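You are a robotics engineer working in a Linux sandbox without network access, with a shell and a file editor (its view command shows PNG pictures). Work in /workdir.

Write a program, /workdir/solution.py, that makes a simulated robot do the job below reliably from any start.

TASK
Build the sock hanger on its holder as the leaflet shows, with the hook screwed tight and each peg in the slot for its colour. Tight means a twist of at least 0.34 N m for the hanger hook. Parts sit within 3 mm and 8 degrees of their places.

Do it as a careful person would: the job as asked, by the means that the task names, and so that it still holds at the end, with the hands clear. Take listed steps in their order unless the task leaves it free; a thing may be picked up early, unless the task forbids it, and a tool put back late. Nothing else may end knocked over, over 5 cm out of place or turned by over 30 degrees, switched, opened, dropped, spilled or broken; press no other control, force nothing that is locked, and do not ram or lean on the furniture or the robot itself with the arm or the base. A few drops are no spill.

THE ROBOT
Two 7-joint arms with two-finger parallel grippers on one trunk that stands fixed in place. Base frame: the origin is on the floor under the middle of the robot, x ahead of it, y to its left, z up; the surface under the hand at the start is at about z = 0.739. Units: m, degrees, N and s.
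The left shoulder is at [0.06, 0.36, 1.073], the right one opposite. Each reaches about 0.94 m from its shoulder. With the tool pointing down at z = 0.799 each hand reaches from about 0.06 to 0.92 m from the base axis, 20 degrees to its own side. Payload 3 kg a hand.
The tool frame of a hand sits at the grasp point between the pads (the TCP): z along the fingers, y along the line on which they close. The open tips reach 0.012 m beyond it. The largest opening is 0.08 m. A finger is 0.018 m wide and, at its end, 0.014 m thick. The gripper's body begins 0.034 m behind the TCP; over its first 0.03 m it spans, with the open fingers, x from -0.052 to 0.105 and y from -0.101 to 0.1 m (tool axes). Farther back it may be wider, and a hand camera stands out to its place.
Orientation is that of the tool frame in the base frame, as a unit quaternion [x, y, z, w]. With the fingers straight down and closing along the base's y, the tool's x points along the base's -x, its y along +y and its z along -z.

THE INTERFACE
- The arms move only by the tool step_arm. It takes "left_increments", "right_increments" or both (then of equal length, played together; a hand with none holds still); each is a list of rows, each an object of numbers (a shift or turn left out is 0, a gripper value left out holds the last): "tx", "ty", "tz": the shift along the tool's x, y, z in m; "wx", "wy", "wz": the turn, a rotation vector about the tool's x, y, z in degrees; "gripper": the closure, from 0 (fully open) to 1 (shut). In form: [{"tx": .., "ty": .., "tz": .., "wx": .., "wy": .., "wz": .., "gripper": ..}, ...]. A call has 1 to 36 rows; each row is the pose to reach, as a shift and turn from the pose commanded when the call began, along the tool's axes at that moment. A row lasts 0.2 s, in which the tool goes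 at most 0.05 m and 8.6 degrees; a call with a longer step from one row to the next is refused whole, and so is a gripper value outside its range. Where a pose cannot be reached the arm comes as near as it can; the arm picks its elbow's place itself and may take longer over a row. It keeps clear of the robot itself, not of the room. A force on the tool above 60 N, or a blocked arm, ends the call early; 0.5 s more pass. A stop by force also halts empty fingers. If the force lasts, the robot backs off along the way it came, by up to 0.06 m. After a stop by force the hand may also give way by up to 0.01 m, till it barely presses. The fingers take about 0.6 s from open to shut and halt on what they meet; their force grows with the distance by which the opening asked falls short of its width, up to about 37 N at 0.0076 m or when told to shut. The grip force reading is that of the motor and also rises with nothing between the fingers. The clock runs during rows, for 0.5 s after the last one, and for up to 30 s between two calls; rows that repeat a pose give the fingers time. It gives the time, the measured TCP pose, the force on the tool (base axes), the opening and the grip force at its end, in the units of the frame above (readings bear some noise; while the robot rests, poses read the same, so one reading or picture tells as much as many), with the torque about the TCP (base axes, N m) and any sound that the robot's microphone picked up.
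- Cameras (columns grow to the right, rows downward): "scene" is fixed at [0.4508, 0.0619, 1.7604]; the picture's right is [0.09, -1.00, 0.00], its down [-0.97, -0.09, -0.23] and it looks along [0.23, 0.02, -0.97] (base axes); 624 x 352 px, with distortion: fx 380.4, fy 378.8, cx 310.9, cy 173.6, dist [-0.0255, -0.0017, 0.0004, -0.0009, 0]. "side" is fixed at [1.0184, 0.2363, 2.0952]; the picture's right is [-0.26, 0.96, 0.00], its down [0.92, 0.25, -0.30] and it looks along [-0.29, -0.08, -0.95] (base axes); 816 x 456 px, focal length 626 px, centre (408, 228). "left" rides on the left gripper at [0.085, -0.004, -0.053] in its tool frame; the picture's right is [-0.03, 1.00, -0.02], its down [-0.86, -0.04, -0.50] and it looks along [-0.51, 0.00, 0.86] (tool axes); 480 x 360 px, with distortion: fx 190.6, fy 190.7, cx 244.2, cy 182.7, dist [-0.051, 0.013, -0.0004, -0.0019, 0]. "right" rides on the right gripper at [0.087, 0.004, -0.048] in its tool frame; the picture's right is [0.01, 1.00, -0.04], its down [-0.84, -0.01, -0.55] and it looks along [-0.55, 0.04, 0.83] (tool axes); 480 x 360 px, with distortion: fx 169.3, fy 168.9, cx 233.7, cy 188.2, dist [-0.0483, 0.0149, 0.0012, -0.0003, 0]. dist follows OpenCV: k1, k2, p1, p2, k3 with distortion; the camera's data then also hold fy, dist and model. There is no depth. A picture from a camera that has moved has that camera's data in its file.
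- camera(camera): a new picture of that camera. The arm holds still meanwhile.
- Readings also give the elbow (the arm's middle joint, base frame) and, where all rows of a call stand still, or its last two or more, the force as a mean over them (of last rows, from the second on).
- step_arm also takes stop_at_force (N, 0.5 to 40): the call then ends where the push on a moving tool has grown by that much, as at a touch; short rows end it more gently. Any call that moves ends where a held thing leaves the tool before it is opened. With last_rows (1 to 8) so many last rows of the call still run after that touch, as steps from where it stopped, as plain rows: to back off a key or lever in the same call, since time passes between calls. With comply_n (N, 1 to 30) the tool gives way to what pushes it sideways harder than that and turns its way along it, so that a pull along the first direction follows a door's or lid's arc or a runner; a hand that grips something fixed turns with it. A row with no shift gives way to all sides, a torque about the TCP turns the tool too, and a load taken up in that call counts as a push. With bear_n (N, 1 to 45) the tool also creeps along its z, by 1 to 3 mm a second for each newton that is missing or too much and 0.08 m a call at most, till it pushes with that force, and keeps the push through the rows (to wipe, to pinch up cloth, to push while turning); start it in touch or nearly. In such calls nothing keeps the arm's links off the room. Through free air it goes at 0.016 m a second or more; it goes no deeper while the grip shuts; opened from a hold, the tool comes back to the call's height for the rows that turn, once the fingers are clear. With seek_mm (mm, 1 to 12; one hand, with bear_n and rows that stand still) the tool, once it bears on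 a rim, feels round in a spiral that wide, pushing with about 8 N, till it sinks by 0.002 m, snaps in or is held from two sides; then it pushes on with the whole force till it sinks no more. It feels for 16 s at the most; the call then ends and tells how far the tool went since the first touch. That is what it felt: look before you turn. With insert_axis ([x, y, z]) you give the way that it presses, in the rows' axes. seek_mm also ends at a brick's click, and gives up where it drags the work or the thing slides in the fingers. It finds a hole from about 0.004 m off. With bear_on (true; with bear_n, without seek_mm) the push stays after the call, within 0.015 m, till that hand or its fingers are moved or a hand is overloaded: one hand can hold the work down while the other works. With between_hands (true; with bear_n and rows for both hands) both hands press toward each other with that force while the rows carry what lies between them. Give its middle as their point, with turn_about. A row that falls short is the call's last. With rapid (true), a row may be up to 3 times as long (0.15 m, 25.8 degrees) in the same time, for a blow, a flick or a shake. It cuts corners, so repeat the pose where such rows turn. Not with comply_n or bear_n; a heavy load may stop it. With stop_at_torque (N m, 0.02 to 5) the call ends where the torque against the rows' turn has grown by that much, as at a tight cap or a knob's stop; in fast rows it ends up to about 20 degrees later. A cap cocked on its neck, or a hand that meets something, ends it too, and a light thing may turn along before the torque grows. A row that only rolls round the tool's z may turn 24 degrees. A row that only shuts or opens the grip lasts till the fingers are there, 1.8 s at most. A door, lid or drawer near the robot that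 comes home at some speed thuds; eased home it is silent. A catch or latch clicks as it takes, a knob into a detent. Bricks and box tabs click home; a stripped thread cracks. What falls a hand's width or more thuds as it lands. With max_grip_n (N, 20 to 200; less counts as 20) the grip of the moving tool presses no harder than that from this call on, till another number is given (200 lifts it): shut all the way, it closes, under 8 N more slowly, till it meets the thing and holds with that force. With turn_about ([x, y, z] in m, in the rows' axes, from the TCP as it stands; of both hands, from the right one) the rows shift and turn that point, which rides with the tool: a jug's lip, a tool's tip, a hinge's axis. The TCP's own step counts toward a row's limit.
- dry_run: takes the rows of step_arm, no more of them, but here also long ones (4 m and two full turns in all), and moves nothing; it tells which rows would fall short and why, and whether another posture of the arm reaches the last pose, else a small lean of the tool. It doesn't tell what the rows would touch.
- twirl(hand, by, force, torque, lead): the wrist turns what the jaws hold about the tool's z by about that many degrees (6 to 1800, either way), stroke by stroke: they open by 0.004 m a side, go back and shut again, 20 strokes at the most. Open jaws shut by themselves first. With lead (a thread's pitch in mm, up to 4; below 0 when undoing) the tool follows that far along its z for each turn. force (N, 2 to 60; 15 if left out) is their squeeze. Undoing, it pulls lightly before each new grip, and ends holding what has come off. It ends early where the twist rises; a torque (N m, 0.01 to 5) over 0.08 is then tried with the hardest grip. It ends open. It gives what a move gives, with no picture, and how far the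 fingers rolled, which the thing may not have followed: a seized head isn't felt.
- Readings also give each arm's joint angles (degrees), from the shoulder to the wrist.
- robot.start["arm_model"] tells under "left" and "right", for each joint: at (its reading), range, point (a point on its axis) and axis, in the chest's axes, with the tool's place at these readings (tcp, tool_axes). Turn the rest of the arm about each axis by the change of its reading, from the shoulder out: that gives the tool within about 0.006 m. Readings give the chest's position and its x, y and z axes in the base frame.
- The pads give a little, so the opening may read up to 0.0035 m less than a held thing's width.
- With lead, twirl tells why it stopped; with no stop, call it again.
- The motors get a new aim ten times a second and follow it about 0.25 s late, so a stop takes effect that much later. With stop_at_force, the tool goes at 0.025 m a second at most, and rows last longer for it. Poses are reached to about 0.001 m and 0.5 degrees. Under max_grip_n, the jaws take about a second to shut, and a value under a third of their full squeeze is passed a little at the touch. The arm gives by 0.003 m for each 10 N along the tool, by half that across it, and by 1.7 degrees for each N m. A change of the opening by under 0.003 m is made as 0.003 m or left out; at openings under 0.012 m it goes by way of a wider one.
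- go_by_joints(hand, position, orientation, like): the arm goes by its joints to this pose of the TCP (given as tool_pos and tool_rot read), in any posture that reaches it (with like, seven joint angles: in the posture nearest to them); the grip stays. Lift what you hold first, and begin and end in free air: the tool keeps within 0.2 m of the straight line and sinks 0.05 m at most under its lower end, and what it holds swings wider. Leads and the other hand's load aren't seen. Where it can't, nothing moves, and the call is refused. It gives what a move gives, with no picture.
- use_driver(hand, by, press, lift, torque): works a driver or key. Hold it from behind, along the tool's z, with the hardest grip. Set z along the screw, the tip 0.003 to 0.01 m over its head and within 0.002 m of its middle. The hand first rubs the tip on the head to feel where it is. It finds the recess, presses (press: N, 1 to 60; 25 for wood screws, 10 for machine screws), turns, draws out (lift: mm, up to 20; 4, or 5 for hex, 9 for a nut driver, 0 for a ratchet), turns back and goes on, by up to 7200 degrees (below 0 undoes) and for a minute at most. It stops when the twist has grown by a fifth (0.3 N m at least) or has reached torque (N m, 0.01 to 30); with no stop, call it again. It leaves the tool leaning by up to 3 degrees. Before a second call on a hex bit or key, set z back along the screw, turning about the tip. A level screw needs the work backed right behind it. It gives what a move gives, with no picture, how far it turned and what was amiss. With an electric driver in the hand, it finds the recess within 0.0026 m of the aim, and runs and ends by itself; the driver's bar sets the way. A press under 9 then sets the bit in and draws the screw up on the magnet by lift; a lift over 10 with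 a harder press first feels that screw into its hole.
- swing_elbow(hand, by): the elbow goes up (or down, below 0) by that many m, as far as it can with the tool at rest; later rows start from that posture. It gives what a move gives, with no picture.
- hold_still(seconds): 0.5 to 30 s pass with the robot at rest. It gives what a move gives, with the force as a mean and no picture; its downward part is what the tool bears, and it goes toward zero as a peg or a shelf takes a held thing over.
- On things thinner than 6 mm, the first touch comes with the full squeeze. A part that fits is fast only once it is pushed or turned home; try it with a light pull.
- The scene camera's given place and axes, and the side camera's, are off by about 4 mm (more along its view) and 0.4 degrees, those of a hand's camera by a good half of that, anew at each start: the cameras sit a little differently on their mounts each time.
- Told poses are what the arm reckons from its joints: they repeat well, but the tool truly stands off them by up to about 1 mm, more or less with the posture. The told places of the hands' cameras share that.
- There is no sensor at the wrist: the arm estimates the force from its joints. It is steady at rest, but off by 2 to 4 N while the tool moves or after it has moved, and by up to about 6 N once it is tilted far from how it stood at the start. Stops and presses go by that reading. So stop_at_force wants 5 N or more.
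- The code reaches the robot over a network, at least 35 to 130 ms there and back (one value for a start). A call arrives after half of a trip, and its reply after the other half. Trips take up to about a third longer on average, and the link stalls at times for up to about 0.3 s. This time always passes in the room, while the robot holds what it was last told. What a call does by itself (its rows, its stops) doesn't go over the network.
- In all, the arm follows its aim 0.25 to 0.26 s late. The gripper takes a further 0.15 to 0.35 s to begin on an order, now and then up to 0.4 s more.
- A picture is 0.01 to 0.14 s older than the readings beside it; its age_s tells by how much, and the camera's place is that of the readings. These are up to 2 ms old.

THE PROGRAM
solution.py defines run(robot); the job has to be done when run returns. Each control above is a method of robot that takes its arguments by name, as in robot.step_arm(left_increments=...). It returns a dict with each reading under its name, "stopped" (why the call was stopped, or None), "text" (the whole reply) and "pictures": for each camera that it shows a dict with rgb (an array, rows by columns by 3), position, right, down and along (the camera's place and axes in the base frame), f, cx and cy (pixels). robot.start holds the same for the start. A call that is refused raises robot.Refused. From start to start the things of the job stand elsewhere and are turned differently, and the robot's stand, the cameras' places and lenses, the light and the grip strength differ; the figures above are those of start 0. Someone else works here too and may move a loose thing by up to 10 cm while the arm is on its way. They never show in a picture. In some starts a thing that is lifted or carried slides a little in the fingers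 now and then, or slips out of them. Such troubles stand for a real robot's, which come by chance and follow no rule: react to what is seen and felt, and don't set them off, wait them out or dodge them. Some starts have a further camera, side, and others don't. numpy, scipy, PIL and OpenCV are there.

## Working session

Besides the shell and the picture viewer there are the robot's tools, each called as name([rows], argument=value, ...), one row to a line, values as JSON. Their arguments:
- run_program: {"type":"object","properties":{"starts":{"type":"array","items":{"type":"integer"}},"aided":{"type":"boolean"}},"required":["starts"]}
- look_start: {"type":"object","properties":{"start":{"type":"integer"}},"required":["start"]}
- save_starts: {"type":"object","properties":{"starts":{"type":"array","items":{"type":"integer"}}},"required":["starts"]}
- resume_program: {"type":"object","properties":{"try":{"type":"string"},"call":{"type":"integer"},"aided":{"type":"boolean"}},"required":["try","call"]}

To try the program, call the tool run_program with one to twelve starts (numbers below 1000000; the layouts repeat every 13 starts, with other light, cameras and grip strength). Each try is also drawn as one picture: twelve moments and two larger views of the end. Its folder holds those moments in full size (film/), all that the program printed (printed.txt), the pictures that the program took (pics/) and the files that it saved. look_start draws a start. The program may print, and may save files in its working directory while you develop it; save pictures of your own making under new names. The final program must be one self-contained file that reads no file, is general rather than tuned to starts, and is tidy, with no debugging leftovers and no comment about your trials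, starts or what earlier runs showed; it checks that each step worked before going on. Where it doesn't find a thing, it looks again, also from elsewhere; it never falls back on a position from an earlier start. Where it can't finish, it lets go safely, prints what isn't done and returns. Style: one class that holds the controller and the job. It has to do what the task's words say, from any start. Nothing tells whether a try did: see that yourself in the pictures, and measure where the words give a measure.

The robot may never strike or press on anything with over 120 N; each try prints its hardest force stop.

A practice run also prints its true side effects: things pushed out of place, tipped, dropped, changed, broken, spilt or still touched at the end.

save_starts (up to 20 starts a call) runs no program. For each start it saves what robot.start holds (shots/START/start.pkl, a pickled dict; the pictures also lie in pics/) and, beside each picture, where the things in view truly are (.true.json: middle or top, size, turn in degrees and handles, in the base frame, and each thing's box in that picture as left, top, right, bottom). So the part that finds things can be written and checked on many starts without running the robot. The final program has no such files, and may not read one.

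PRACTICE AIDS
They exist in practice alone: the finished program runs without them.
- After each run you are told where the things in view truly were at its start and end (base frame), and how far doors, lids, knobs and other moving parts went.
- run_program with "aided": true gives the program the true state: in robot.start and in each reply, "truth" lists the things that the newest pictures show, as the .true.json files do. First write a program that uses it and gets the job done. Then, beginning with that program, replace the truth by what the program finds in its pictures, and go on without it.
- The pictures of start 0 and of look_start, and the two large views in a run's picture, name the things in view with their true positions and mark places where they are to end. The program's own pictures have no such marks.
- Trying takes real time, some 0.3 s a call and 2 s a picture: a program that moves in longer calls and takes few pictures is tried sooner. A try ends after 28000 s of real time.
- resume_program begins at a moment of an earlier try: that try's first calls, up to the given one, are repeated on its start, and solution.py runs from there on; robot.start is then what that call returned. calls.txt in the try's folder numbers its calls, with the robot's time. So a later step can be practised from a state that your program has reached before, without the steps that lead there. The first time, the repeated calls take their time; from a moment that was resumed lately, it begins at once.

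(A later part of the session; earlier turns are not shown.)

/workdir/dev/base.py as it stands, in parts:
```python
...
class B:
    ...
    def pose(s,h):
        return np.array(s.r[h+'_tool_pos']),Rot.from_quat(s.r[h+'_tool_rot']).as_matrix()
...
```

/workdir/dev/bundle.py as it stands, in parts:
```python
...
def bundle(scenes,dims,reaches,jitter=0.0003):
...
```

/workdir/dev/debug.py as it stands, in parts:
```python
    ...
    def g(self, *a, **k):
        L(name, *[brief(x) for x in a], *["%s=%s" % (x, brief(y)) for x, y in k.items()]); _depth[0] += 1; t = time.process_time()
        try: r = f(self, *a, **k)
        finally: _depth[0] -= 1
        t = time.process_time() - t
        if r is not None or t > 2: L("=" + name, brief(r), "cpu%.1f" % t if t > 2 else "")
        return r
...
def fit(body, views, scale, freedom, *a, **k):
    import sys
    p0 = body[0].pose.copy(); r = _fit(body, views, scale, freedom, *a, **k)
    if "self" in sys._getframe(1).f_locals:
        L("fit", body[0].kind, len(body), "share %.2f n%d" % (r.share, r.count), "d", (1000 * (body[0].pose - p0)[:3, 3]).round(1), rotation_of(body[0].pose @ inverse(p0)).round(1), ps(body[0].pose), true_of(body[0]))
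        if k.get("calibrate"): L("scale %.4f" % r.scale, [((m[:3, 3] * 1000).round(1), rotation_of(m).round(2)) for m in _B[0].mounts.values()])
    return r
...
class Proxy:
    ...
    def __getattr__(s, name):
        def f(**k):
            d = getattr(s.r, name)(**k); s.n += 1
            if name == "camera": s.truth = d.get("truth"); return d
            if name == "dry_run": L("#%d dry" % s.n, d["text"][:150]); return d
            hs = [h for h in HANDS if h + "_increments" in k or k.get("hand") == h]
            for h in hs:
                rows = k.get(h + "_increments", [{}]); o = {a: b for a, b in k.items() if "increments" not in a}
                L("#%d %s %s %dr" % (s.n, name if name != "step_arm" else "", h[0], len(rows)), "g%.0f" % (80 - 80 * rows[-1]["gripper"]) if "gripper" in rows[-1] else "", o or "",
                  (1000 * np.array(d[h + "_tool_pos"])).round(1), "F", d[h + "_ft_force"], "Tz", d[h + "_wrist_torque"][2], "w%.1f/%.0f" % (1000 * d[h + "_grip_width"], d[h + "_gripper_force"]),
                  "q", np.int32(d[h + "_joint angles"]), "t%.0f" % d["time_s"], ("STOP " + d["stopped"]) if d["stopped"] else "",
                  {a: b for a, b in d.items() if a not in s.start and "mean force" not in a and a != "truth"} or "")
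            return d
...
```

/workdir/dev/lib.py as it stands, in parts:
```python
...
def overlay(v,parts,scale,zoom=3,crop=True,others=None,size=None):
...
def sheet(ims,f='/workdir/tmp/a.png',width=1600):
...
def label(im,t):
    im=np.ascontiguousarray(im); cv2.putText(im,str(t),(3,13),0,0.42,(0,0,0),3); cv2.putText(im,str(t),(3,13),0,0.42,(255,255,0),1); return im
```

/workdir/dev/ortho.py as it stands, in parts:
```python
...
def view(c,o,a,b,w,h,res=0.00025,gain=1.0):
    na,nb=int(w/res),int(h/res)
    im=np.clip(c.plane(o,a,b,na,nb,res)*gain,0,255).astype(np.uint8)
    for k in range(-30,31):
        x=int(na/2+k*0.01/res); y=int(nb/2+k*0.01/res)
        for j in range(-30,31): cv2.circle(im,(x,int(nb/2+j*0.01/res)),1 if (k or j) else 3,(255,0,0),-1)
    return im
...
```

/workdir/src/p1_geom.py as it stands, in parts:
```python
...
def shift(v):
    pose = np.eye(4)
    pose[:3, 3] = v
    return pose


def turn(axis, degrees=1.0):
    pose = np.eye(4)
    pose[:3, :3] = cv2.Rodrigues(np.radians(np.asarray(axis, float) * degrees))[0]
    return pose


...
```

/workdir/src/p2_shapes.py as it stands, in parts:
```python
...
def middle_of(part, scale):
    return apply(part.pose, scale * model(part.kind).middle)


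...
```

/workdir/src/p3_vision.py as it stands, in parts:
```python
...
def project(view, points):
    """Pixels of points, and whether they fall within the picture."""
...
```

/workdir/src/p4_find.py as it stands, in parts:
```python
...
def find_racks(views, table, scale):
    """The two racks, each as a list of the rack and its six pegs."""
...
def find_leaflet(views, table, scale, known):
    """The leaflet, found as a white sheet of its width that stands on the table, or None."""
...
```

```bash
cd /workdir && cut -c1-210 runs/008_start0/log.txt | grep -v "=travel\|^ *travel\|=look_at\|PIC" | head -120
```

```text
survey
  overview 0
      #1  l 11r   [ 549.4  659.2 1059.7] F [1.0, -1.5, -0.4] Tz 0.25 w79.9/0 q [-12   5 -19 113   1  61 -32] t4  {"left joints allow a turn about the tool's z of": [170.0, -150.0]}
      #2  r 4r g80  [ 619.9 -250.  1049.6] F [0.2, -2.2, -0.4] Tz 0.09 w79.9/0 q [ 10  10   0 106   1  73   9] t5  {"right joints allow a turn about the tool's z of": [110.0, -220.0]}
      #4  r 7r g80  [ 599.9    0.  1050.1] F [-0.1, -2.8, -1.2] Tz -0.02 w79.9/0 q [24 24  9 86  1 77 33] t7  {"right joints allow a turn about the tool's z of": [90.0, -270.0]}
      #6  r 17r   [ 551.5 -660.4 1057.8] F [0.7, -2.1, 0.5] Tz -0.05 w79.9/0 q [-11   6 -20 113   2  61 -33] t11  {"right joints allow a turn about the tool's z of": [150.0, -170.0]}
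      #7  l 7r g80  [ 620.7  420.5 1049.9] F [0.9, -0.2, 0.3] Tz 0.06 w79.9/0 q [  0   9  -7 108   0  72  -5] t13  {"left joints allow a turn about the tool's z of": [200.0, -120.0]}
      #9  l 6r g80  [ 619.8  200.5 1052.2] F [0.7, -0.8, 0.7] Tz 0.18 w79.9/0 q [ 12  12   2 103   2  73  14] t16  {"left joints allow a turn about the tool's z of": [220.0, -100.0]}
      #11  l 6r g80  [ 600.2    1.  1050.3] F [1.2, -1.5, -0.4] Tz 0.12 w79.9/0 q [24 24  9 87  1 77 32] t18  {"left joints allow a turn about the tool's z of": [270.0, -90.0]}
  =overview [view0,view1,view2,view3,view4] 
  calibrate [view0,view1,view2,view3,view4]
    look_at [0.7011 0.0998 0.7783] 0.21 45 0 [left]
        #13  l 6r g80  [686.1  85.  910.4] F [1.3, -0.2, 0.6] Tz 0.01 w79.9/0 q [25 33 -1 94  1 52 68] t28  {"left joints allow a turn about the tool's z of": [300.0, -70.0]}
    look_at [0.7011 0.0998 0.7783] 0.21 0 20 [left]
        #15  l 7r g80  [636.5  98.9 895.2] F [2.7, -1.2, 0.4] Tz 0.03 w79.9/0 q [ 27  22  -3 121 -21  18  43] t30  {"left joints allow a turn about the tool's z of": [280.0, -130.0]}
    look_at [0.7011 0.0998 0.7783] 0.19 -45 0 [left]
        #17  l 7r g80  [694.7 107.8 893.1] F [0.6, -0.7, 0.5] Tz 0.04 w79.9/0 q [  9  35  14  95 -11  50 -16] t32  {"left joints allow a turn about the tool's z of": [210.0, -170.0]}
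    look_at [0.7011 0.0998 0.7783] 0.21 -120 0 [left]
        #19  l 10r g80  [711.  117.6 910.1] F [1.0, -0.6, 0.6] Tz -0.07 w79.9/0 q [ -2  38  27  91 -20  55 -87] t35  {"left joints allow a turn about the tool's z of": [130.0, -240.0]}
    look_at [0.7011 0.0998 0.7783] 0.21 -45 0 [right]
        #21  l 15r   [ 550.   659.8 1059.5] F [2.3, -2.5, 0.7] Tz 0.1 w79.9/0 q [-32   5   0 113   0  61 -31] t38  {"left joints allow a turn about the tool's z of": [170.0, -150.0]}
        #22  r 20r g80  [652.2  82.3 895.4] F [0.4, -0.9, -0.6] Tz 0.16 w79.9/0 q [34 45  3 76 -3 58 62] t44  {"right joints allow a turn about the tool's z of": [70.0, -290.0]}
        #23  r 1r g80  [655.5 121.2 888.7] F [-0.8, -1.5, -0.6] Tz 0.08 w79.9/0 q [36 52  3 65 -3 62 65] t45  {"right joints allow a turn about the tool's z of": [60.0, -290.0]}
    look_at [0.7011 0.0998 0.7783] 0.21 0 20 [right]
        #25  r 5r g80  [637.5  99.8 894.5] F [0.1, -1.0, -2.3] Tz 0.28 w79.9/0 q [ 41  38  -1  93 -20  33  55] t47  {"right joints allow a turn about the tool's z of": [100.0, -280.0]}
    look_at [0.7011 0.0998 0.7783] 0.19 45 0 [right]
        #27  r 7r g80  [675.8  73.4 875.1] F [-0.3, -1.1, 1.2] Tz 0.07 w79.9/0 q [ 25  51  15  71 -13  59  -3] t50  {"right joints allow a turn about the tool's z of": [140.0, -220.0]}
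    look_at [0.7011 0.0998 0.7783] 0.21 120 0 [right]
        #29  r 7r g80  [708.6  51.4 888.7] F [0.5, -0.1, -0.7] Tz 0.05 w79.9/0 q [ 18  55  23  64 -21  64 -58] t52  {"right joints allow a turn about the tool's z of": [190.0, -160.0]}
    fit holder 1 share 0.92 n4663 d [2.2 0.5 1. ] [-0.  0. -0.] (703.3 100.2 739.3|y49.9 t0.0) 
    scale 0.9823 [(array([0.4, 2.6, 1.6]), array([-0.13,  0.14, -0.21])), (array([ 1.6,  1.3, -1.9]), array([ 0.21,  0.02, -0.  ]))]
  =calibrate [8] cpu8.1
  overview 1
      #31  r 13r g80  [ 669.6 -195.3 1049.7] F [0.0, -0.8, 0.0] Tz 0.12 w79.9/0 q [ 6 21  9 90  0 77 16] t61  {"right joints allow a turn about the tool's z of": [110.0, -250.0]}
      #33  r 7r g80  [ 648.2   54.4 1050.6] F [0.3, -3.2, -0.2] Tz -0.11 w79.9/0 q [25 41 13 59 -3 87 36] t63  {"right joints allow a turn about the tool's z of": [90.0, -260.0]}
      #35  r 19r   [ 553.8 -660.5 1060.2] F [-0.8, -1.9, 0.8] Tz 0.13 w79.9/0 q [-17   6 -14 112   1  61 -32] t67  {"right joints allow a turn about the tool's z of": [150.0, -170.0]}
      #36  l 6r g80  [ 669.7  476.5 1048.6] F [1.6, -1.9, 1.1] Tz 0.02 w79.9/0 q [-17  19   8  93  -4  76  -7] t70  {"left joints allow a turn about the tool's z of": [210.0, -130.0]}
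      #38  l 6r g80  [ 670.8  253.1 1050.5] F [2.3, 0.2, 0.6] Tz 0.1 w79.9/0 q [-3 20 15 93 -3 77 12] t72  {"left joints allow a turn about the tool's z of": [250.0, -110.0]}
      #40  l 5r g80  [ 650.8   54.2 1051.4] F [0.2, -2.2, 0.4] Tz 0.07 w79.9/0 q [ 8 29 22 80 -5 80 30] t74  {"left joints allow a turn about the tool's z of": [260.0, -90.0]}
  =overview [view13,view14,view15,view16,view17] 
=survey None cpu38.3
read_leaflet
  look_at [1.0124 0.0377 0.793 ] 0.2 0 15
      #42  l 6r g80  [832.2  37.9 935.5] F [0.3, -0.3, -0.4] Tz 0.01 w79.9/0 q [ 17  55  11  60 -22  48  34] t101  {"left joints allow a turn about the tool's z of": [250.0, -90.0]}
=read_leaflet [yellow,blue,red] 
lay_out [yellow,blue,red]
install hub
  plan hub/teal(747.9 233.1 739.3|y134.8 t0.4) hub
  =plan move[inf left hub/teal(747.9 233.1 739.3|y134.8 t0.4) grip(0.0 0.0 25.5|y180.0 t130.0) end(703.3 100.2 789.4|y49.9 t0.0) final=True] 
install arm 1
  plan arm/white(624.5 177.2 739.3|y76.3 t0.3) arm 1
  =plan move[4.8 left arm/white(624.5 177.2 739.3|y76.3 t0.3) grip(54.0 0.0 21.2|y180.0 t180.0) end(755.1 161.7 805.2|y49.9 t0.0) final=True] 
  plan arm/white(686.8 350.7 738.8|y-70.9 t1.3) arm 1
  =plan move[0.5 left arm/white(686.8 350.7 738.8|y-70.9 t1.3) grip(-19.6 0.0 21.2|y180.0 t180.0) end(755.1 161.7 805.2|y49.9 t0.0) final=True] 
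  plan arm/white(533.6 339.3 739.6|y-63.1 t0.5) arm 1
  =plan move[0.5 left arm/white(533.6 339.3 739.6|y-63.1 t0.5) grip(-19.6 0.0 21.2|y180.0 t180.0) end(755.1 161.7 805.2|y49.9 t0.0) final=True] 
  plan arm/white(811.1 420.9 738.8|y-56.1 t1.1) arm 1
  =plan move[1.8 left arm/white(811.1 420.9 738.8|y-56.1 t1.1) grip(-19.6 0.0 21.2|y180.0 t170.0) end(755.1 161.7 805.2|y49.9 t0.0) final=True] 
  pick move[0.5 left arm/white(533.6 339.3 739.6|y-63.1 t0.5) grip(-19.6 0.0 21.2|y180.0 t180.0) end(755.1 161.7 805.2|y49.9 t0.0) final=True]
      #44  l 14r g80  [525.8 356.9 830.2] F [0.9, -1.8, 0.7] Tz 0.13 w79.9/0 q [-32  16  29 143 -18  24 -49] t106  {"left joints allow a turn about the tool's z of": [190.0, -220.0]}
    confirm arm/white(533.6 339.3 739.6|y-63.1 t0.5) [view19] [4,4,0.2,0,0,4]
      fit arm 1 share 0.99 n180 d [-0.7  0.6 -0.2] [0. 0. 0.] (532.8 339.9 739.4|y-63.1 t0.5) TRUE d[ 1.1  0.1 -0.5] y-63.0 t0
    =confirm True 
    #46  l 1r g36  [523.7 356.8 790.4] F [1.2, -1.5, 0.8] Tz 0.13 w35.8/0 q [-27  22  23 141 -26  19 -44] t107  {"left joints allow a turn about the tool's z of": [190.0, -230.0]}
    #47  l 1r   [524.4 357.9 791.2] F [0.6, -1.7, 1.1] Tz 0.12 w35.8/0 q [-26  22  22 141 -26  20 -43] t108  {"left joints allow a turn about the tool's z of": [190.0, -230.0]}
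    #48  l 1r   [523.4 358.  790.2] F [0.2, -1.7, 1.0] Tz 0.13 w35.8/0 q [-27  22  23 141 -26  19 -44] t109  {"left joints allow a turn about the tool's z of": [190.0, -230.0]}
    #49  l 1r   [524.8 357.1 790.4] F [0.5, -1.2, 0.9] Tz 0.21 w35.8/0 q [-27  22  23 141 -25  20 -44] t109  {"left joints allow a turn about the tool's z of": [190.0, -230.0]}
    #50  l 6r  {'stop_at_force': 10} [524.  356.8 760.5] F [1.2, -0.8, 0.5] Tz 0.13 w35.8/0 q [-23  27  18 140 -30  16 -40] t111  {"left joints allow a turn about the tool's z of": [190.0, -230.0]}
    #51  l 1r g0  [524.  357.9 760.5] F [0.7, -0.7, 0.4] Tz 0.1 w20.2/37 q [-23  27  18 140 -30  16 -40] t112  {"left joints allow a turn about the tool's z of": [190.0, -230.0]}
    #52  l 2r   [523.7 357.9 790.6] F [0.8, -1.2, 0.3] Tz 0.03 w20.2/37 q [-26  22  22 141 -26  19 -43] t113  {"left joints allow a turn about the tool's z of": [190.0, -230.0]}
  =pick True 
  insert move[0.5 left arm/white(532.4 340.5 769.3|y-63.1 t0.6) grip(-19.6 0.0 21.2|y180.0 t180.0) end(755.1 161.7 805.2|y49.9 t0.0) final=True] arm 1
    aim move[0.5 left arm/white(532.4 340.5 769.3|y-63.1 t0.6) grip(-19.6 0.0 21.2|y180.0 t180.0) end(755.1 161.7 805.2|y49.9 t0.0) final=True] 0.01916 [holder/None(703.3 100.2 739.3|y49.9 t0.0)]
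        #53  l 18r   [741.1 145.6 845.9] F [1.7, -0.5, 0.7] Tz -0.02 w20.2/37 q [10 44  8 86 -7 49 71] t117  {"left joints allow a turn about the tool's z of": [300.0, -70.0]}
      fit arm 1 share 0.87 n109 d [ 0.5  1.1 -0.3] [ 0.5 -0.   0.3] (754.5 161.6 824.5|y49.8 t0.6) TRUE d[ 0.6 -0.5  0.4] y50.0 t1
      fit holder 1 share 0.91 n167 d [ 0.3  0.1 -0. ] [ 0.  0. -0.] (703.6 100.3 739.3|y49.9 t0.0) 
      #55  l 1r   [742.7 145.9 846.3] F [1.6, -0.8, 1.0] Tz 0.05 w20.2/37 q [10 45  8 85 -7 50 70] t118  {"left joints allow a turn about the tool's z of": [300.0, -70.0]}
      #56  l 1r   [742.4 146.  846. ] F [1.5, -1.3, 0.7] Tz -0.02 w20.2/37 q [10 45  8 85 -7 49 70] t119  {"left joints allow a turn about the tool's z of": [300.0, -70.0]}
    =aim (742.2 146.0 826.8|y-130.4 t179.5) 
    #57  l 11r  {'stop_at_force': 7} [742.7 145.7 826.5] F [1.5, -1.1, 4.0] Tz 0.17 w20.2/37 q [11 47  7 85 -7 48 71] t122  {"left joints allow a turn about the tool's z of": [300.0, -70.0]}
    #58  l 8r  {'bear_n': 30} [744.3 144.4 824. ] F [-5.9, 0.8, 29.6] Tz 0.47 w20.2/37 q [11 47  7 84 -8 47 71] t124  {"left joints allow a turn about the tool's z of": [300.0, -70.0]}
    let_go
      #59  l 1r g36  [745.4 144.1 823.8] F [1.1, -2.0, 0.6] Tz 0.07 w36.2/0 q [11 47  7 84 -8 47 71] t126  {"left joints allow a turn about the tool's z of": [300.0, -70.0]}
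      #60  l 3r   [742.4 146.5 856.2] F [2.1, -0.7, 0.0] Tz 0.03 w36.2/0 q [10 44  8 85 -6 50 70] t127  {"left joints allow a turn about the tool's z of": [300.0, -70.0]}
    confirm arm/white(755.1 161.7 805.2|y49.9 t0.0) [view21] [2,2,2,2,2,3]
      fit arm 1 share 0.47 n88 d [ 1.2  1.8 -2. ] [ 0.9 -2.5  0.1] (756.3 163.5 803.2|y50.0 t2.6) TRUE d[ 3.2 -3.3 -0.2] y50.0 t2
    =confirm False 
install arm 2
  plan arm/white(624.5 177.2 739.3|y76.3 t0.3) arm 2
  =plan move[10.7 left arm/white(624.5 177.2 739.3|y76.3 t0.3) grip(54.0 0.0 21.2|y180.0 t180.0) end(600.0 300.0 739.3|y30.0 t0.0) final=False] 
  plan arm/white(686.8 350.7 738.8|y-70.9 t1.3) arm 2
  =plan move[1.0 left arm/white(686.8 350.7 738.8|y-70.9 t1.3) grip(-19.6 0.0 21.2|y-0.0 t180.0) end(641.8 152.0 805.2|y139.9 t0.0) final=True] 
  plan arm/white(811.1 420.9 738.8|y-56.1 t1.1) arm 2
  =plan move[7.7 left arm/white(811.1 420.9 738.8|y-56.1 t1.1) grip(-19.6 0.0 21.2|y180.0 t170.0) end(600.0 320.0 739.3|y-120.0 t0.0) final=False] 
  pick move[1.0 left arm/white(686.8 350.7 738.8|y-70.9 t1.3) grip(-19.6 0.0 21.2|y-0.0 t180.0) end(641.8 152.0 805.2|y139.9 t0.0) final=True]
      #62  l 10r g80  [680.8 370.1 830.4] F [0.7, -0.9, -0.8] Tz 0.11 w79.9/0 q [  5  32  -6 112   5  34 104] t131  {"left joints allow a turn about the tool's z of": [350.0, -40.0]}
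    confirm arm/white(686.8 350.7 738.8|y-70.9 t1.3) [view22] [4,4,0.2,0,0,4]
      fit arm 1 share 0.87 n148 d [-0.4  0.3  0.2] [ 0.   0.  -0.1] (686.4 351.0 739.0|y-71.0 t1.3) TRUE d[ 0.8  0.1 -0.1] y-71.0 t0
    =confirm True 
    #64  l 2r g36  [679.2 368.6 790.1] F [0.6, -0.2, 1.8] Tz 0.14 w36.0/0 q [  5  36  -6 111   6  30 104] t132  {"left joints allow a turn about the tool's z of": [350.0, -40.0]}
    #65  l 1r   [679.  369.9 789.9] F [0.7, 0.0, 1.7] Tz 0.11 w36.0/0 q [  5  36  -6 111   6  30 104] t133  {"left joints allow a turn about the tool's z of": [350.0, -40.0]}
    #66  l 1r   [680.3 368.7 790.3] F [0.3, 0.0, 0.8] Tz 0.17 w36.0/0 q [  4  36  -5 111   6  30 103] t134  {"left joints allow a turn about the tool's z of": [350.0, -40.0]}
    #67  l 1r   [679.2 370.  789.8] F [0.9, 0.1, 0.4] Tz 0.04 w36.0/0 q [  5  36  -6 111   6  30 104] t135  {"left joints allow a turn about the tool's z of": [350.0, -40.0]}
    #68  l 6r  {'stop_at_force': 10} [679.9 369.6 760.3] F [0.1, -2.1, 0.7] Tz 0.13 w36.0/0 q [  3  40  -4 110   4  28 104] t136  {"left joints allow a turn about the tool's z of": [350.0, -40.0]}
    #69  l 1r g0  [679.8 369.6 760.3] F [0.2, -2.1, 0.7] Tz 0.12 w20.2/37 q [  3  40  -4 110   4  28 104] t138  {"left joints allow a turn about the tool's z of": [350.0, -40.0]}
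    #70  l 2r   [679.5 369.8 789.7] F [-0.2, -1.1, 0.1] Tz 0.03 w20.2/36 q [  4  36  -4 111   4  30 104] t138  {"left joints allow a turn about the tool's z of": [350.0, -40.0]}
  =pick True 
  insert move[1.0 left arm/white(686.2 351.4 768.5|y-71.4 t1.2) grip(-19.6 0.0 21.2|y-0.0 t180.0) end(641.8 152.0 805.2|y139.9 t0.0) final=True] arm 2
    aim move[1.0 left arm/white(686.2 351.4 768.5|y-71.4 t1.2) grip(-19.6 0.0 21.2|y-0.0 t180.0) end(641.8 152.0 805.2|y139.9 t0.0) final=True] 0.01916 [arm/white(755.1 161.7 805.2|y49.9 t0.0)]
        #71  l 20r   [660.2 162.8 862.2] F [1.8, -0.9, 1.3] Tz 0.18 w20.2/37 q [ -1  32  21 108 -16  42   5] t143  {"left joints allow a turn about the tool's z of": [240.0, -160.0]}
        #72  l 4r   [656.5 139.6 844.9] F [1.6, -0.9, 0.3] Tz 0.17 w20.2/37 q [ -1  35  23 107 -20  41  -6] t145  {"left joints allow a turn about the tool's z of": [220.0, -170.0]}
      fit arm 1 share 0.96 n149 d [ 0.  -0.3 -0.2] [ 0.5 -0.6 -0.1] (641.5 151.9 823.4|y140.0 t0.8) TRUE d[ 0.6  0.2 -0.5] y140.0 t2
      fit arm 1 share 0.56 n73 d [ 0.3 -1.5  0.1] [ 0.  -0.  -0.8] (755.4 160.3 805.3|y49.1 t0.0) TRUE d[ 3.6 -0.3 -2.4] y50.0 t2
      #74  l 1r   [656.9 139.9 846.2] F [1.1, -1.0, 0.0] Tz 0.08 w20.2/37 q [ -2  35  23 106 -19  42  -8] t145  {"left joints allow a turn about the tool's z of": [220.0, -170.0]}
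      #75  l 1r   [656.9 140.  846.2] F [0.8, -1.4, 0.4] Tz -0.01 w20.2/37 q [ -2  35  24 106 -19  42  -8] t146  {"left joints allow a turn about the tool's z of": [220.0, -170.0]}
      #76  l 1r   [657.2 139.  845.2] F [1.0, -1.2, 0.5] Tz 0.02 w20.2/37 q [ -2  35  24 106 -19  42  -8] t147  {"left joints allow a turn about the tool's z of": [220.0, -170.0]}
    =aim (657.0 139.7 826.6|y139.2 t179.2) 
    #77  l 11r  {'stop_at_force': 7} [657.6 140.2 826.2] F [1.5, -1.8, 4.3] Tz 0.13 w20.2/37 q [ -1  37  22 105 -20  41  -7] t150  {"left joints allow a turn about the tool's z of": [220.0, -170.0]}
    #78  l 8r  {'bear_n': 30} [658.4 139.9 824.3] F [-5.8, 2.6, 30.0] Tz 0.12 w20.2/37 q [ -1  38  22 105 -20  41  -7] t152  {"left joints allow a turn about the tool's z of": [220.0, -170.0]}
    let_go
```

```bash
cd /workdir && sed -i 's/and "mean force" not in a and a != "truth"/and "mean force" not in a and a != "truth" and "joints allow" not in a/' dev/debug.py && cat > dev/lg <<'E'
#!/bin/bash
# lg RUN FROM_PATTERN NLINES
sed -n "/$2/,\$p" runs/$1/log.txt | sed 's/{"[a-z]* joints allow[^}]*}//; s/  */ /g; s/stop_at_force/saf/' | grep -v "=travel True\|^ *travel\|=look_at\|^ *plan \|^ *confirm \|=confirm True\|^ *aim \|^ *let_go\|^ *insert " | cut -c1-${4:-170} | head -${3:-60}
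E
chmod +x dev/lg; dev/lg 008_start0 "install yellow peg of arm 2" 40
```

```text
install yellow peg of arm 2
 =plan move[0.8 right peg/yellow(651.4 -173.0 814.9|y95.3 t0.0) grip(0.0 0.0 13.2|y135.0 t180.0) end(658.9 137.6 827.4|y139.9 t0.0) final=True] 
 =plan move[0.0 left peg/yellow(643.4 -86.9 814.9|y95.3 t0.0) grip(0.0 0.0 13.2|y-45.0 t180.0) end(658.9 137.6 827.4|y139.9 t0.0) final=True] 
 =plan move[2.3 right peg/yellow(812.1 -139.4 815.9|y96.9 t0.0) grip(0.0 0.0 13.2|y135.0 t180.0) end(658.9 137.6 827.4|y139.9 t0.0) final=True] 
 pick move[0.0 left peg/yellow(643.4 -86.9 814.9|y95.3 t0.0) grip(0.0 0.0 13.2|y-45.0 t180.0) end(658.9 137.6 827.4|y139.9 t0.0) final=True]
 #121 l 7r g80 [643.5 -86.9 897.2] F [1.4, 0.0, 0.4] Tz 0.05 w79.7/0 q [ 12 50 35 77 -30 61 -77] t217 
 PIC 31 left
 fit peg 1 share 0.81 n34 d [ 0.3 -1.1 0. ] [-0. 0. -0.] (643.7 -88.0 814.9|y95.3 t0.0) TRUE d[1.3 1. 2.1] y-86.0 t0
 #123 l 1r g27 [643.9 -88.2 858.6] F [0.8, -0.2, 0.7] Tz 0.07 w26.6/0 q [ 13 53 34 77 -31 58 -76] t218 
 #124 l 1r [643.9 -88.2 858.6] F [0.7, -0.6, 0.0] Tz 0.08 w26.6/0 q [ 13 53 34 77 -31 58 -76] t219 
 #125 l 1r [643.8 -88.2 857.4] F [1.1, -1.3, 0.6] Tz -0.01 w26.6/0 q [ 13 53 33 77 -32 58 -76] t220 
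 #126 l 1r [642.9 -88.3 858.9] F [1.2, -1.4, 1.2] Tz 0.07 w26.6/0 q [ 13 53 34 77 -31 58 -76] t220 
 #127 l 7r {'saf': 10} [644.4 -87.4 827.9] F [0.7, -1.5, 2.2] Tz 0.06 w26.6/0 q [ 13 56 32 76 -32 56 -76] t222 
 #128 l 1r g0 [644.4 -87.4 828. ] F [0.4, -1.7, 2.1] Tz 0.09 w17.5/36 q [ 14 56 32 76 -32 56 -76] t223 
 #129 l 5r [644.1 -87.5 917.2] F [0.7, -0.1, 0.0] Tz 0.03 w17.5/37 q [ 11 49 37 76 -30 63 -77] t225 
 =pick True 
 #130 l 10r [658.6 137.8 918.6] F [0.7, 0.1, 0.5] Tz 0.05 w17.5/37 q [ -7 29 30 106 -19 49 -52] t228 
 PIC 32 left
 fit peg 1 share 0.95 n61 d [-0.4 0.1 1.8] [-2.2 -0.1 0. ] (658.2 137.9 907.2|y139.5 t2.0) TRUE d[ 0.8 1.1 -0.3] y-42.0 t0
 fit arm 4 share 0.35 n197 d [ 0.1 -0.3 0.1] [-0. 0. 0.2] (755.1 161.4 805.3|y50.1 t0.0) TRUE d[12.9 -8.4 -2.4] y50.0 t90
 #132 l 1r [660. 136.3 917.5] F [1.1, -0.1, 1.1] Tz 0.13 w17.5/37 q [ -6 29 29 105 -20 50 -50] t228 
 #133 l 1r [659. 136.3 916.7] F [0.9, -0.2, 0.9] Tz 0.25 w17.5/37 q [ -6 29 30 105 -20 51 -51] t229 
 #134 l 1r [660. 136.3 916.2] F [1.5, -0.7, 0.7] Tz 0.21 w17.5/37 q [ -5 30 29 104 -21 51 -50] t230 
 =aim (659.5 136.5 838.8|y95.0 t177.8) 
 #135 l 16r {'saf': 7} [659.6 136.6 860. ] F [1.2, -0.6, 1.3] Tz 0.08 w17.3/38 q [ -5 35 28 105 -25 46 -48] t233 STOP stopped in row 14 (left hand): the force on the tool
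 #136 l 8r {'bear_n': 30} [660.6 137.7 837.5] F [-4.9, 2.2, 23.3] Tz 0.07 w17.3/37 q [ -4 38 27 104 -27 44 -47] t235 
 #137 l 1r g27 [660.6 137.8 837.6] F [0.9, -0.4, 0.7] Tz 0.06 w27.4/0 q [ -4 38 27 104 -27 44 -47] t237 
 #138 l 3r [659.1 137.8 876.7] F [1.8, -0.1, 0.9] Tz -0.07 w27.4/0 q [ -5 33 28 105 -24 47 -49] t238 
 PIC 33 left
 fit peg 1 share 0.74 n54 d [-0.5 2.4 0.6] [ 0.1 -0.2 0.1] (658.5 140.0 828.0|y140.0 t0.2) TRUE d[ 0.4 0. -2. ] y-41.0 t2
```

```bash
cd /workdir && cat >> dev/lib.py <<'E'
def load(run,n):
    d=pickle.load(open(f'/workdir/runs/{run}/v{n:03d}.pkl','rb')); return Record(**d)
E
cat > dev/sv.py <<'E'
"""sv.py RUN zoom n n n ... : saved views with the believed parts drawn (suffix r: raw)"""
from lib import *
ims=[]
for a in sys.argv[3:]:
    d=load(sys.argv[1],int(a.rstrip('r')))
    ims.append(label(overlay(d.view,[] if a.endswith('r') else d.parts,d.scale,float(sys.argv[2]),crop=False),a))
sheet(ims)
E
grep -n "PIC" runs/008_start0/log.txt | tail -4; rm -f tmp/a.png; python3 dev/sv.py 008_start0 1.6 31 32r 32 33
```

```text
294:    PIC 30 left
309:    PIC 31 left
326:      PIC 32 left
338:    PIC 33 left
```

View /workdir/tmp/a.png

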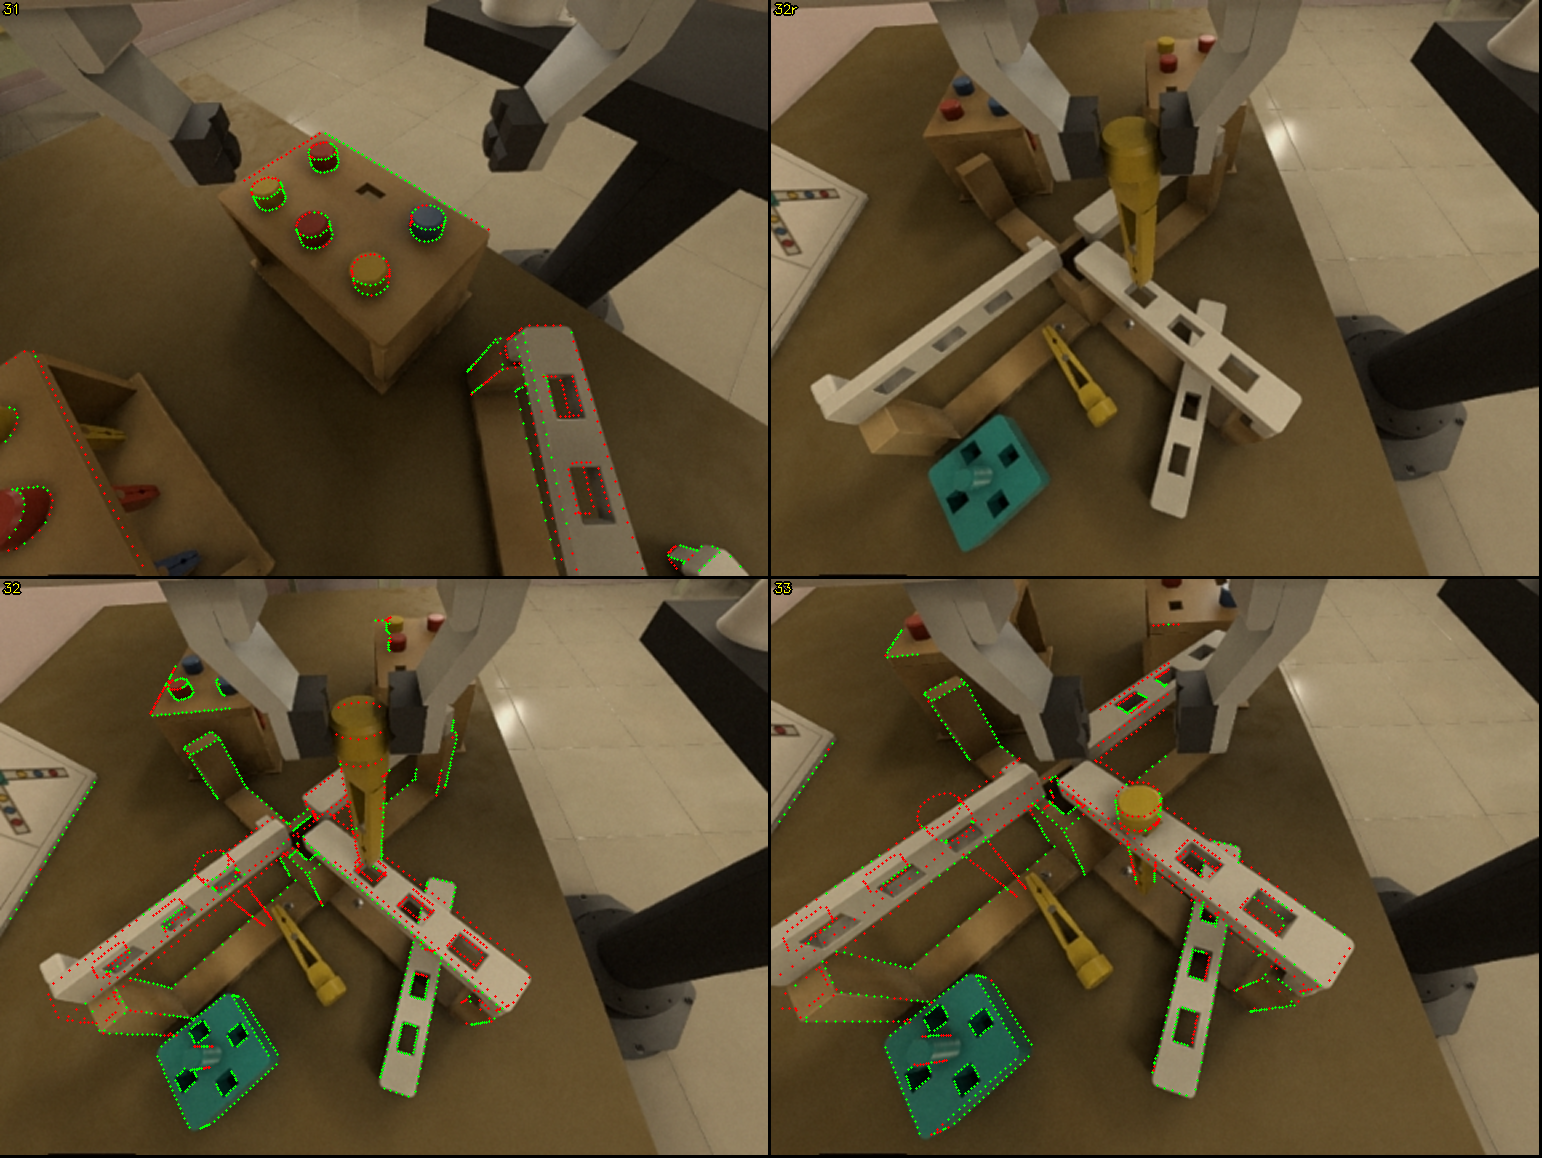

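```bash
cd /workdir && export OMP_NUM_THREADS=1 && cat > dev/m3.py <<'E'
from bundle import *
D=[load('008_start0',n) for n in range(34)]; d=D[33]; s=d.scale; z=d.table
m={'left':D[33].view.mount,'right':D[14].view.mount}; g={'left':D[33].view.balance,'right':D[14].view.balance}
for x in D: x.view.mount=m[x.view.hand]; x.view.balance=g[x.view.hand]
V=[x.view for x in D]
t=time.time(); R=find_racks(V[:13],z,s); print([(b[0].share,b[0].pose[:3,3]) for b in R],time.time()-t)
t=time.time(); print(find_leaflet(V[:13],z,s,[d.parts[0]]+sum(R,[])),time.time()-t)
print([x for x in d.truth if 'peg' in x['name'] and x['tilt']>50])
p=Record(kind='peg',pose=shift([0.710,0.165,0.747])@turn(Z,131)@turn(Y,86)@turn(Z,90)@shift([0,0,0.031]),sig=FREE)
print(fit([p],V[32:34],s,(5,5,2,5,5,5),(8,6,5,4,3,3),d.parts[:1]))
held=[q for q in D[32].parts if q.kind=='peg' and q.pose[2,3]>0.88][0]; held.sig=[0.001,0.001,0.0005,0.005,0.005,0.02]; held.views=[0]
print([ (x.view.hand) for x in D[28:]])
bundle([Record(views=V[32:34],parts=[p,held],scale=s,mounts={'left':m['left']})],'peg_width peg_tip peg_thickness head head_height'.split(),[4,3,3,2,2,2])
ims=[overlay(V[33],[p],s,6),overlay(V[32],[held],s,4)]
px=project(V[33],middle_of(p,s))[0].astype(int); ims.append(cv2.resize(V[33].rgb[px[1]-40:px[1]+60,px[0]-40:px[0]+50][::-1,::-1],None,fx=5,fy=5,interpolation=cv2.INTER_CUBIC))
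ims.append(cv2.resize(V[29].rgb[160:310,190:290][::-1,::-1],None,fx=3.5,fy=3.5,interpolation=cv2.INTER_CUBIC))
sheet(ims)
E
rm -f tmp/a.png; python3 dev/m3.py
```

```text
[(np.float64(0.7883597883597884), array([ 0.8293, -0.0938,  0.739 ]))] 3.443629264831543
namespace(kind='leaflet', pose=array([[ 0.8636, -0.0741,  0.4986,  0.9703],
       [ 0.0642,  0.9973,  0.0371,  0.185 ],
       [-0.5   ,  0.    ,  0.866 ,  0.7393],
       [ 0.    ,  0.    ,  0.    ,  1.    ]]), colour=None) 1.6271650791168213
[{'name': 'hanger peg', 'centre': [0.71, 0.165, 0.75], 'size': [0.019, 0.019, 0.083], 'yaw': -139.0, 'tilt': 92, 'foot_top_z': [0.739, 0.761]}]
namespace(share=np.float64(0.9141104294478528), count=np.int64(149), scale=np.float64(0.9822716392278849))
['left', 'left', 'left', 'left', 'left', 'left']
median abs 0.11226673424243927
peg_width=16.22(+-0.8), peg_tip=6.45(+-0.9), peg_thickness=8.09(+-0.8), head=19.98(+-0.5), head_height=11.35(+-0.5)
scale 0.9822716392614315 {'left': (array([0.4736, 1.3095, 1.2808]), array([-0.03  ,  0.0734,  0.0325]))} jit [0.134  0.0316 0.0097 0.0256 0.1184 0.0259]
```

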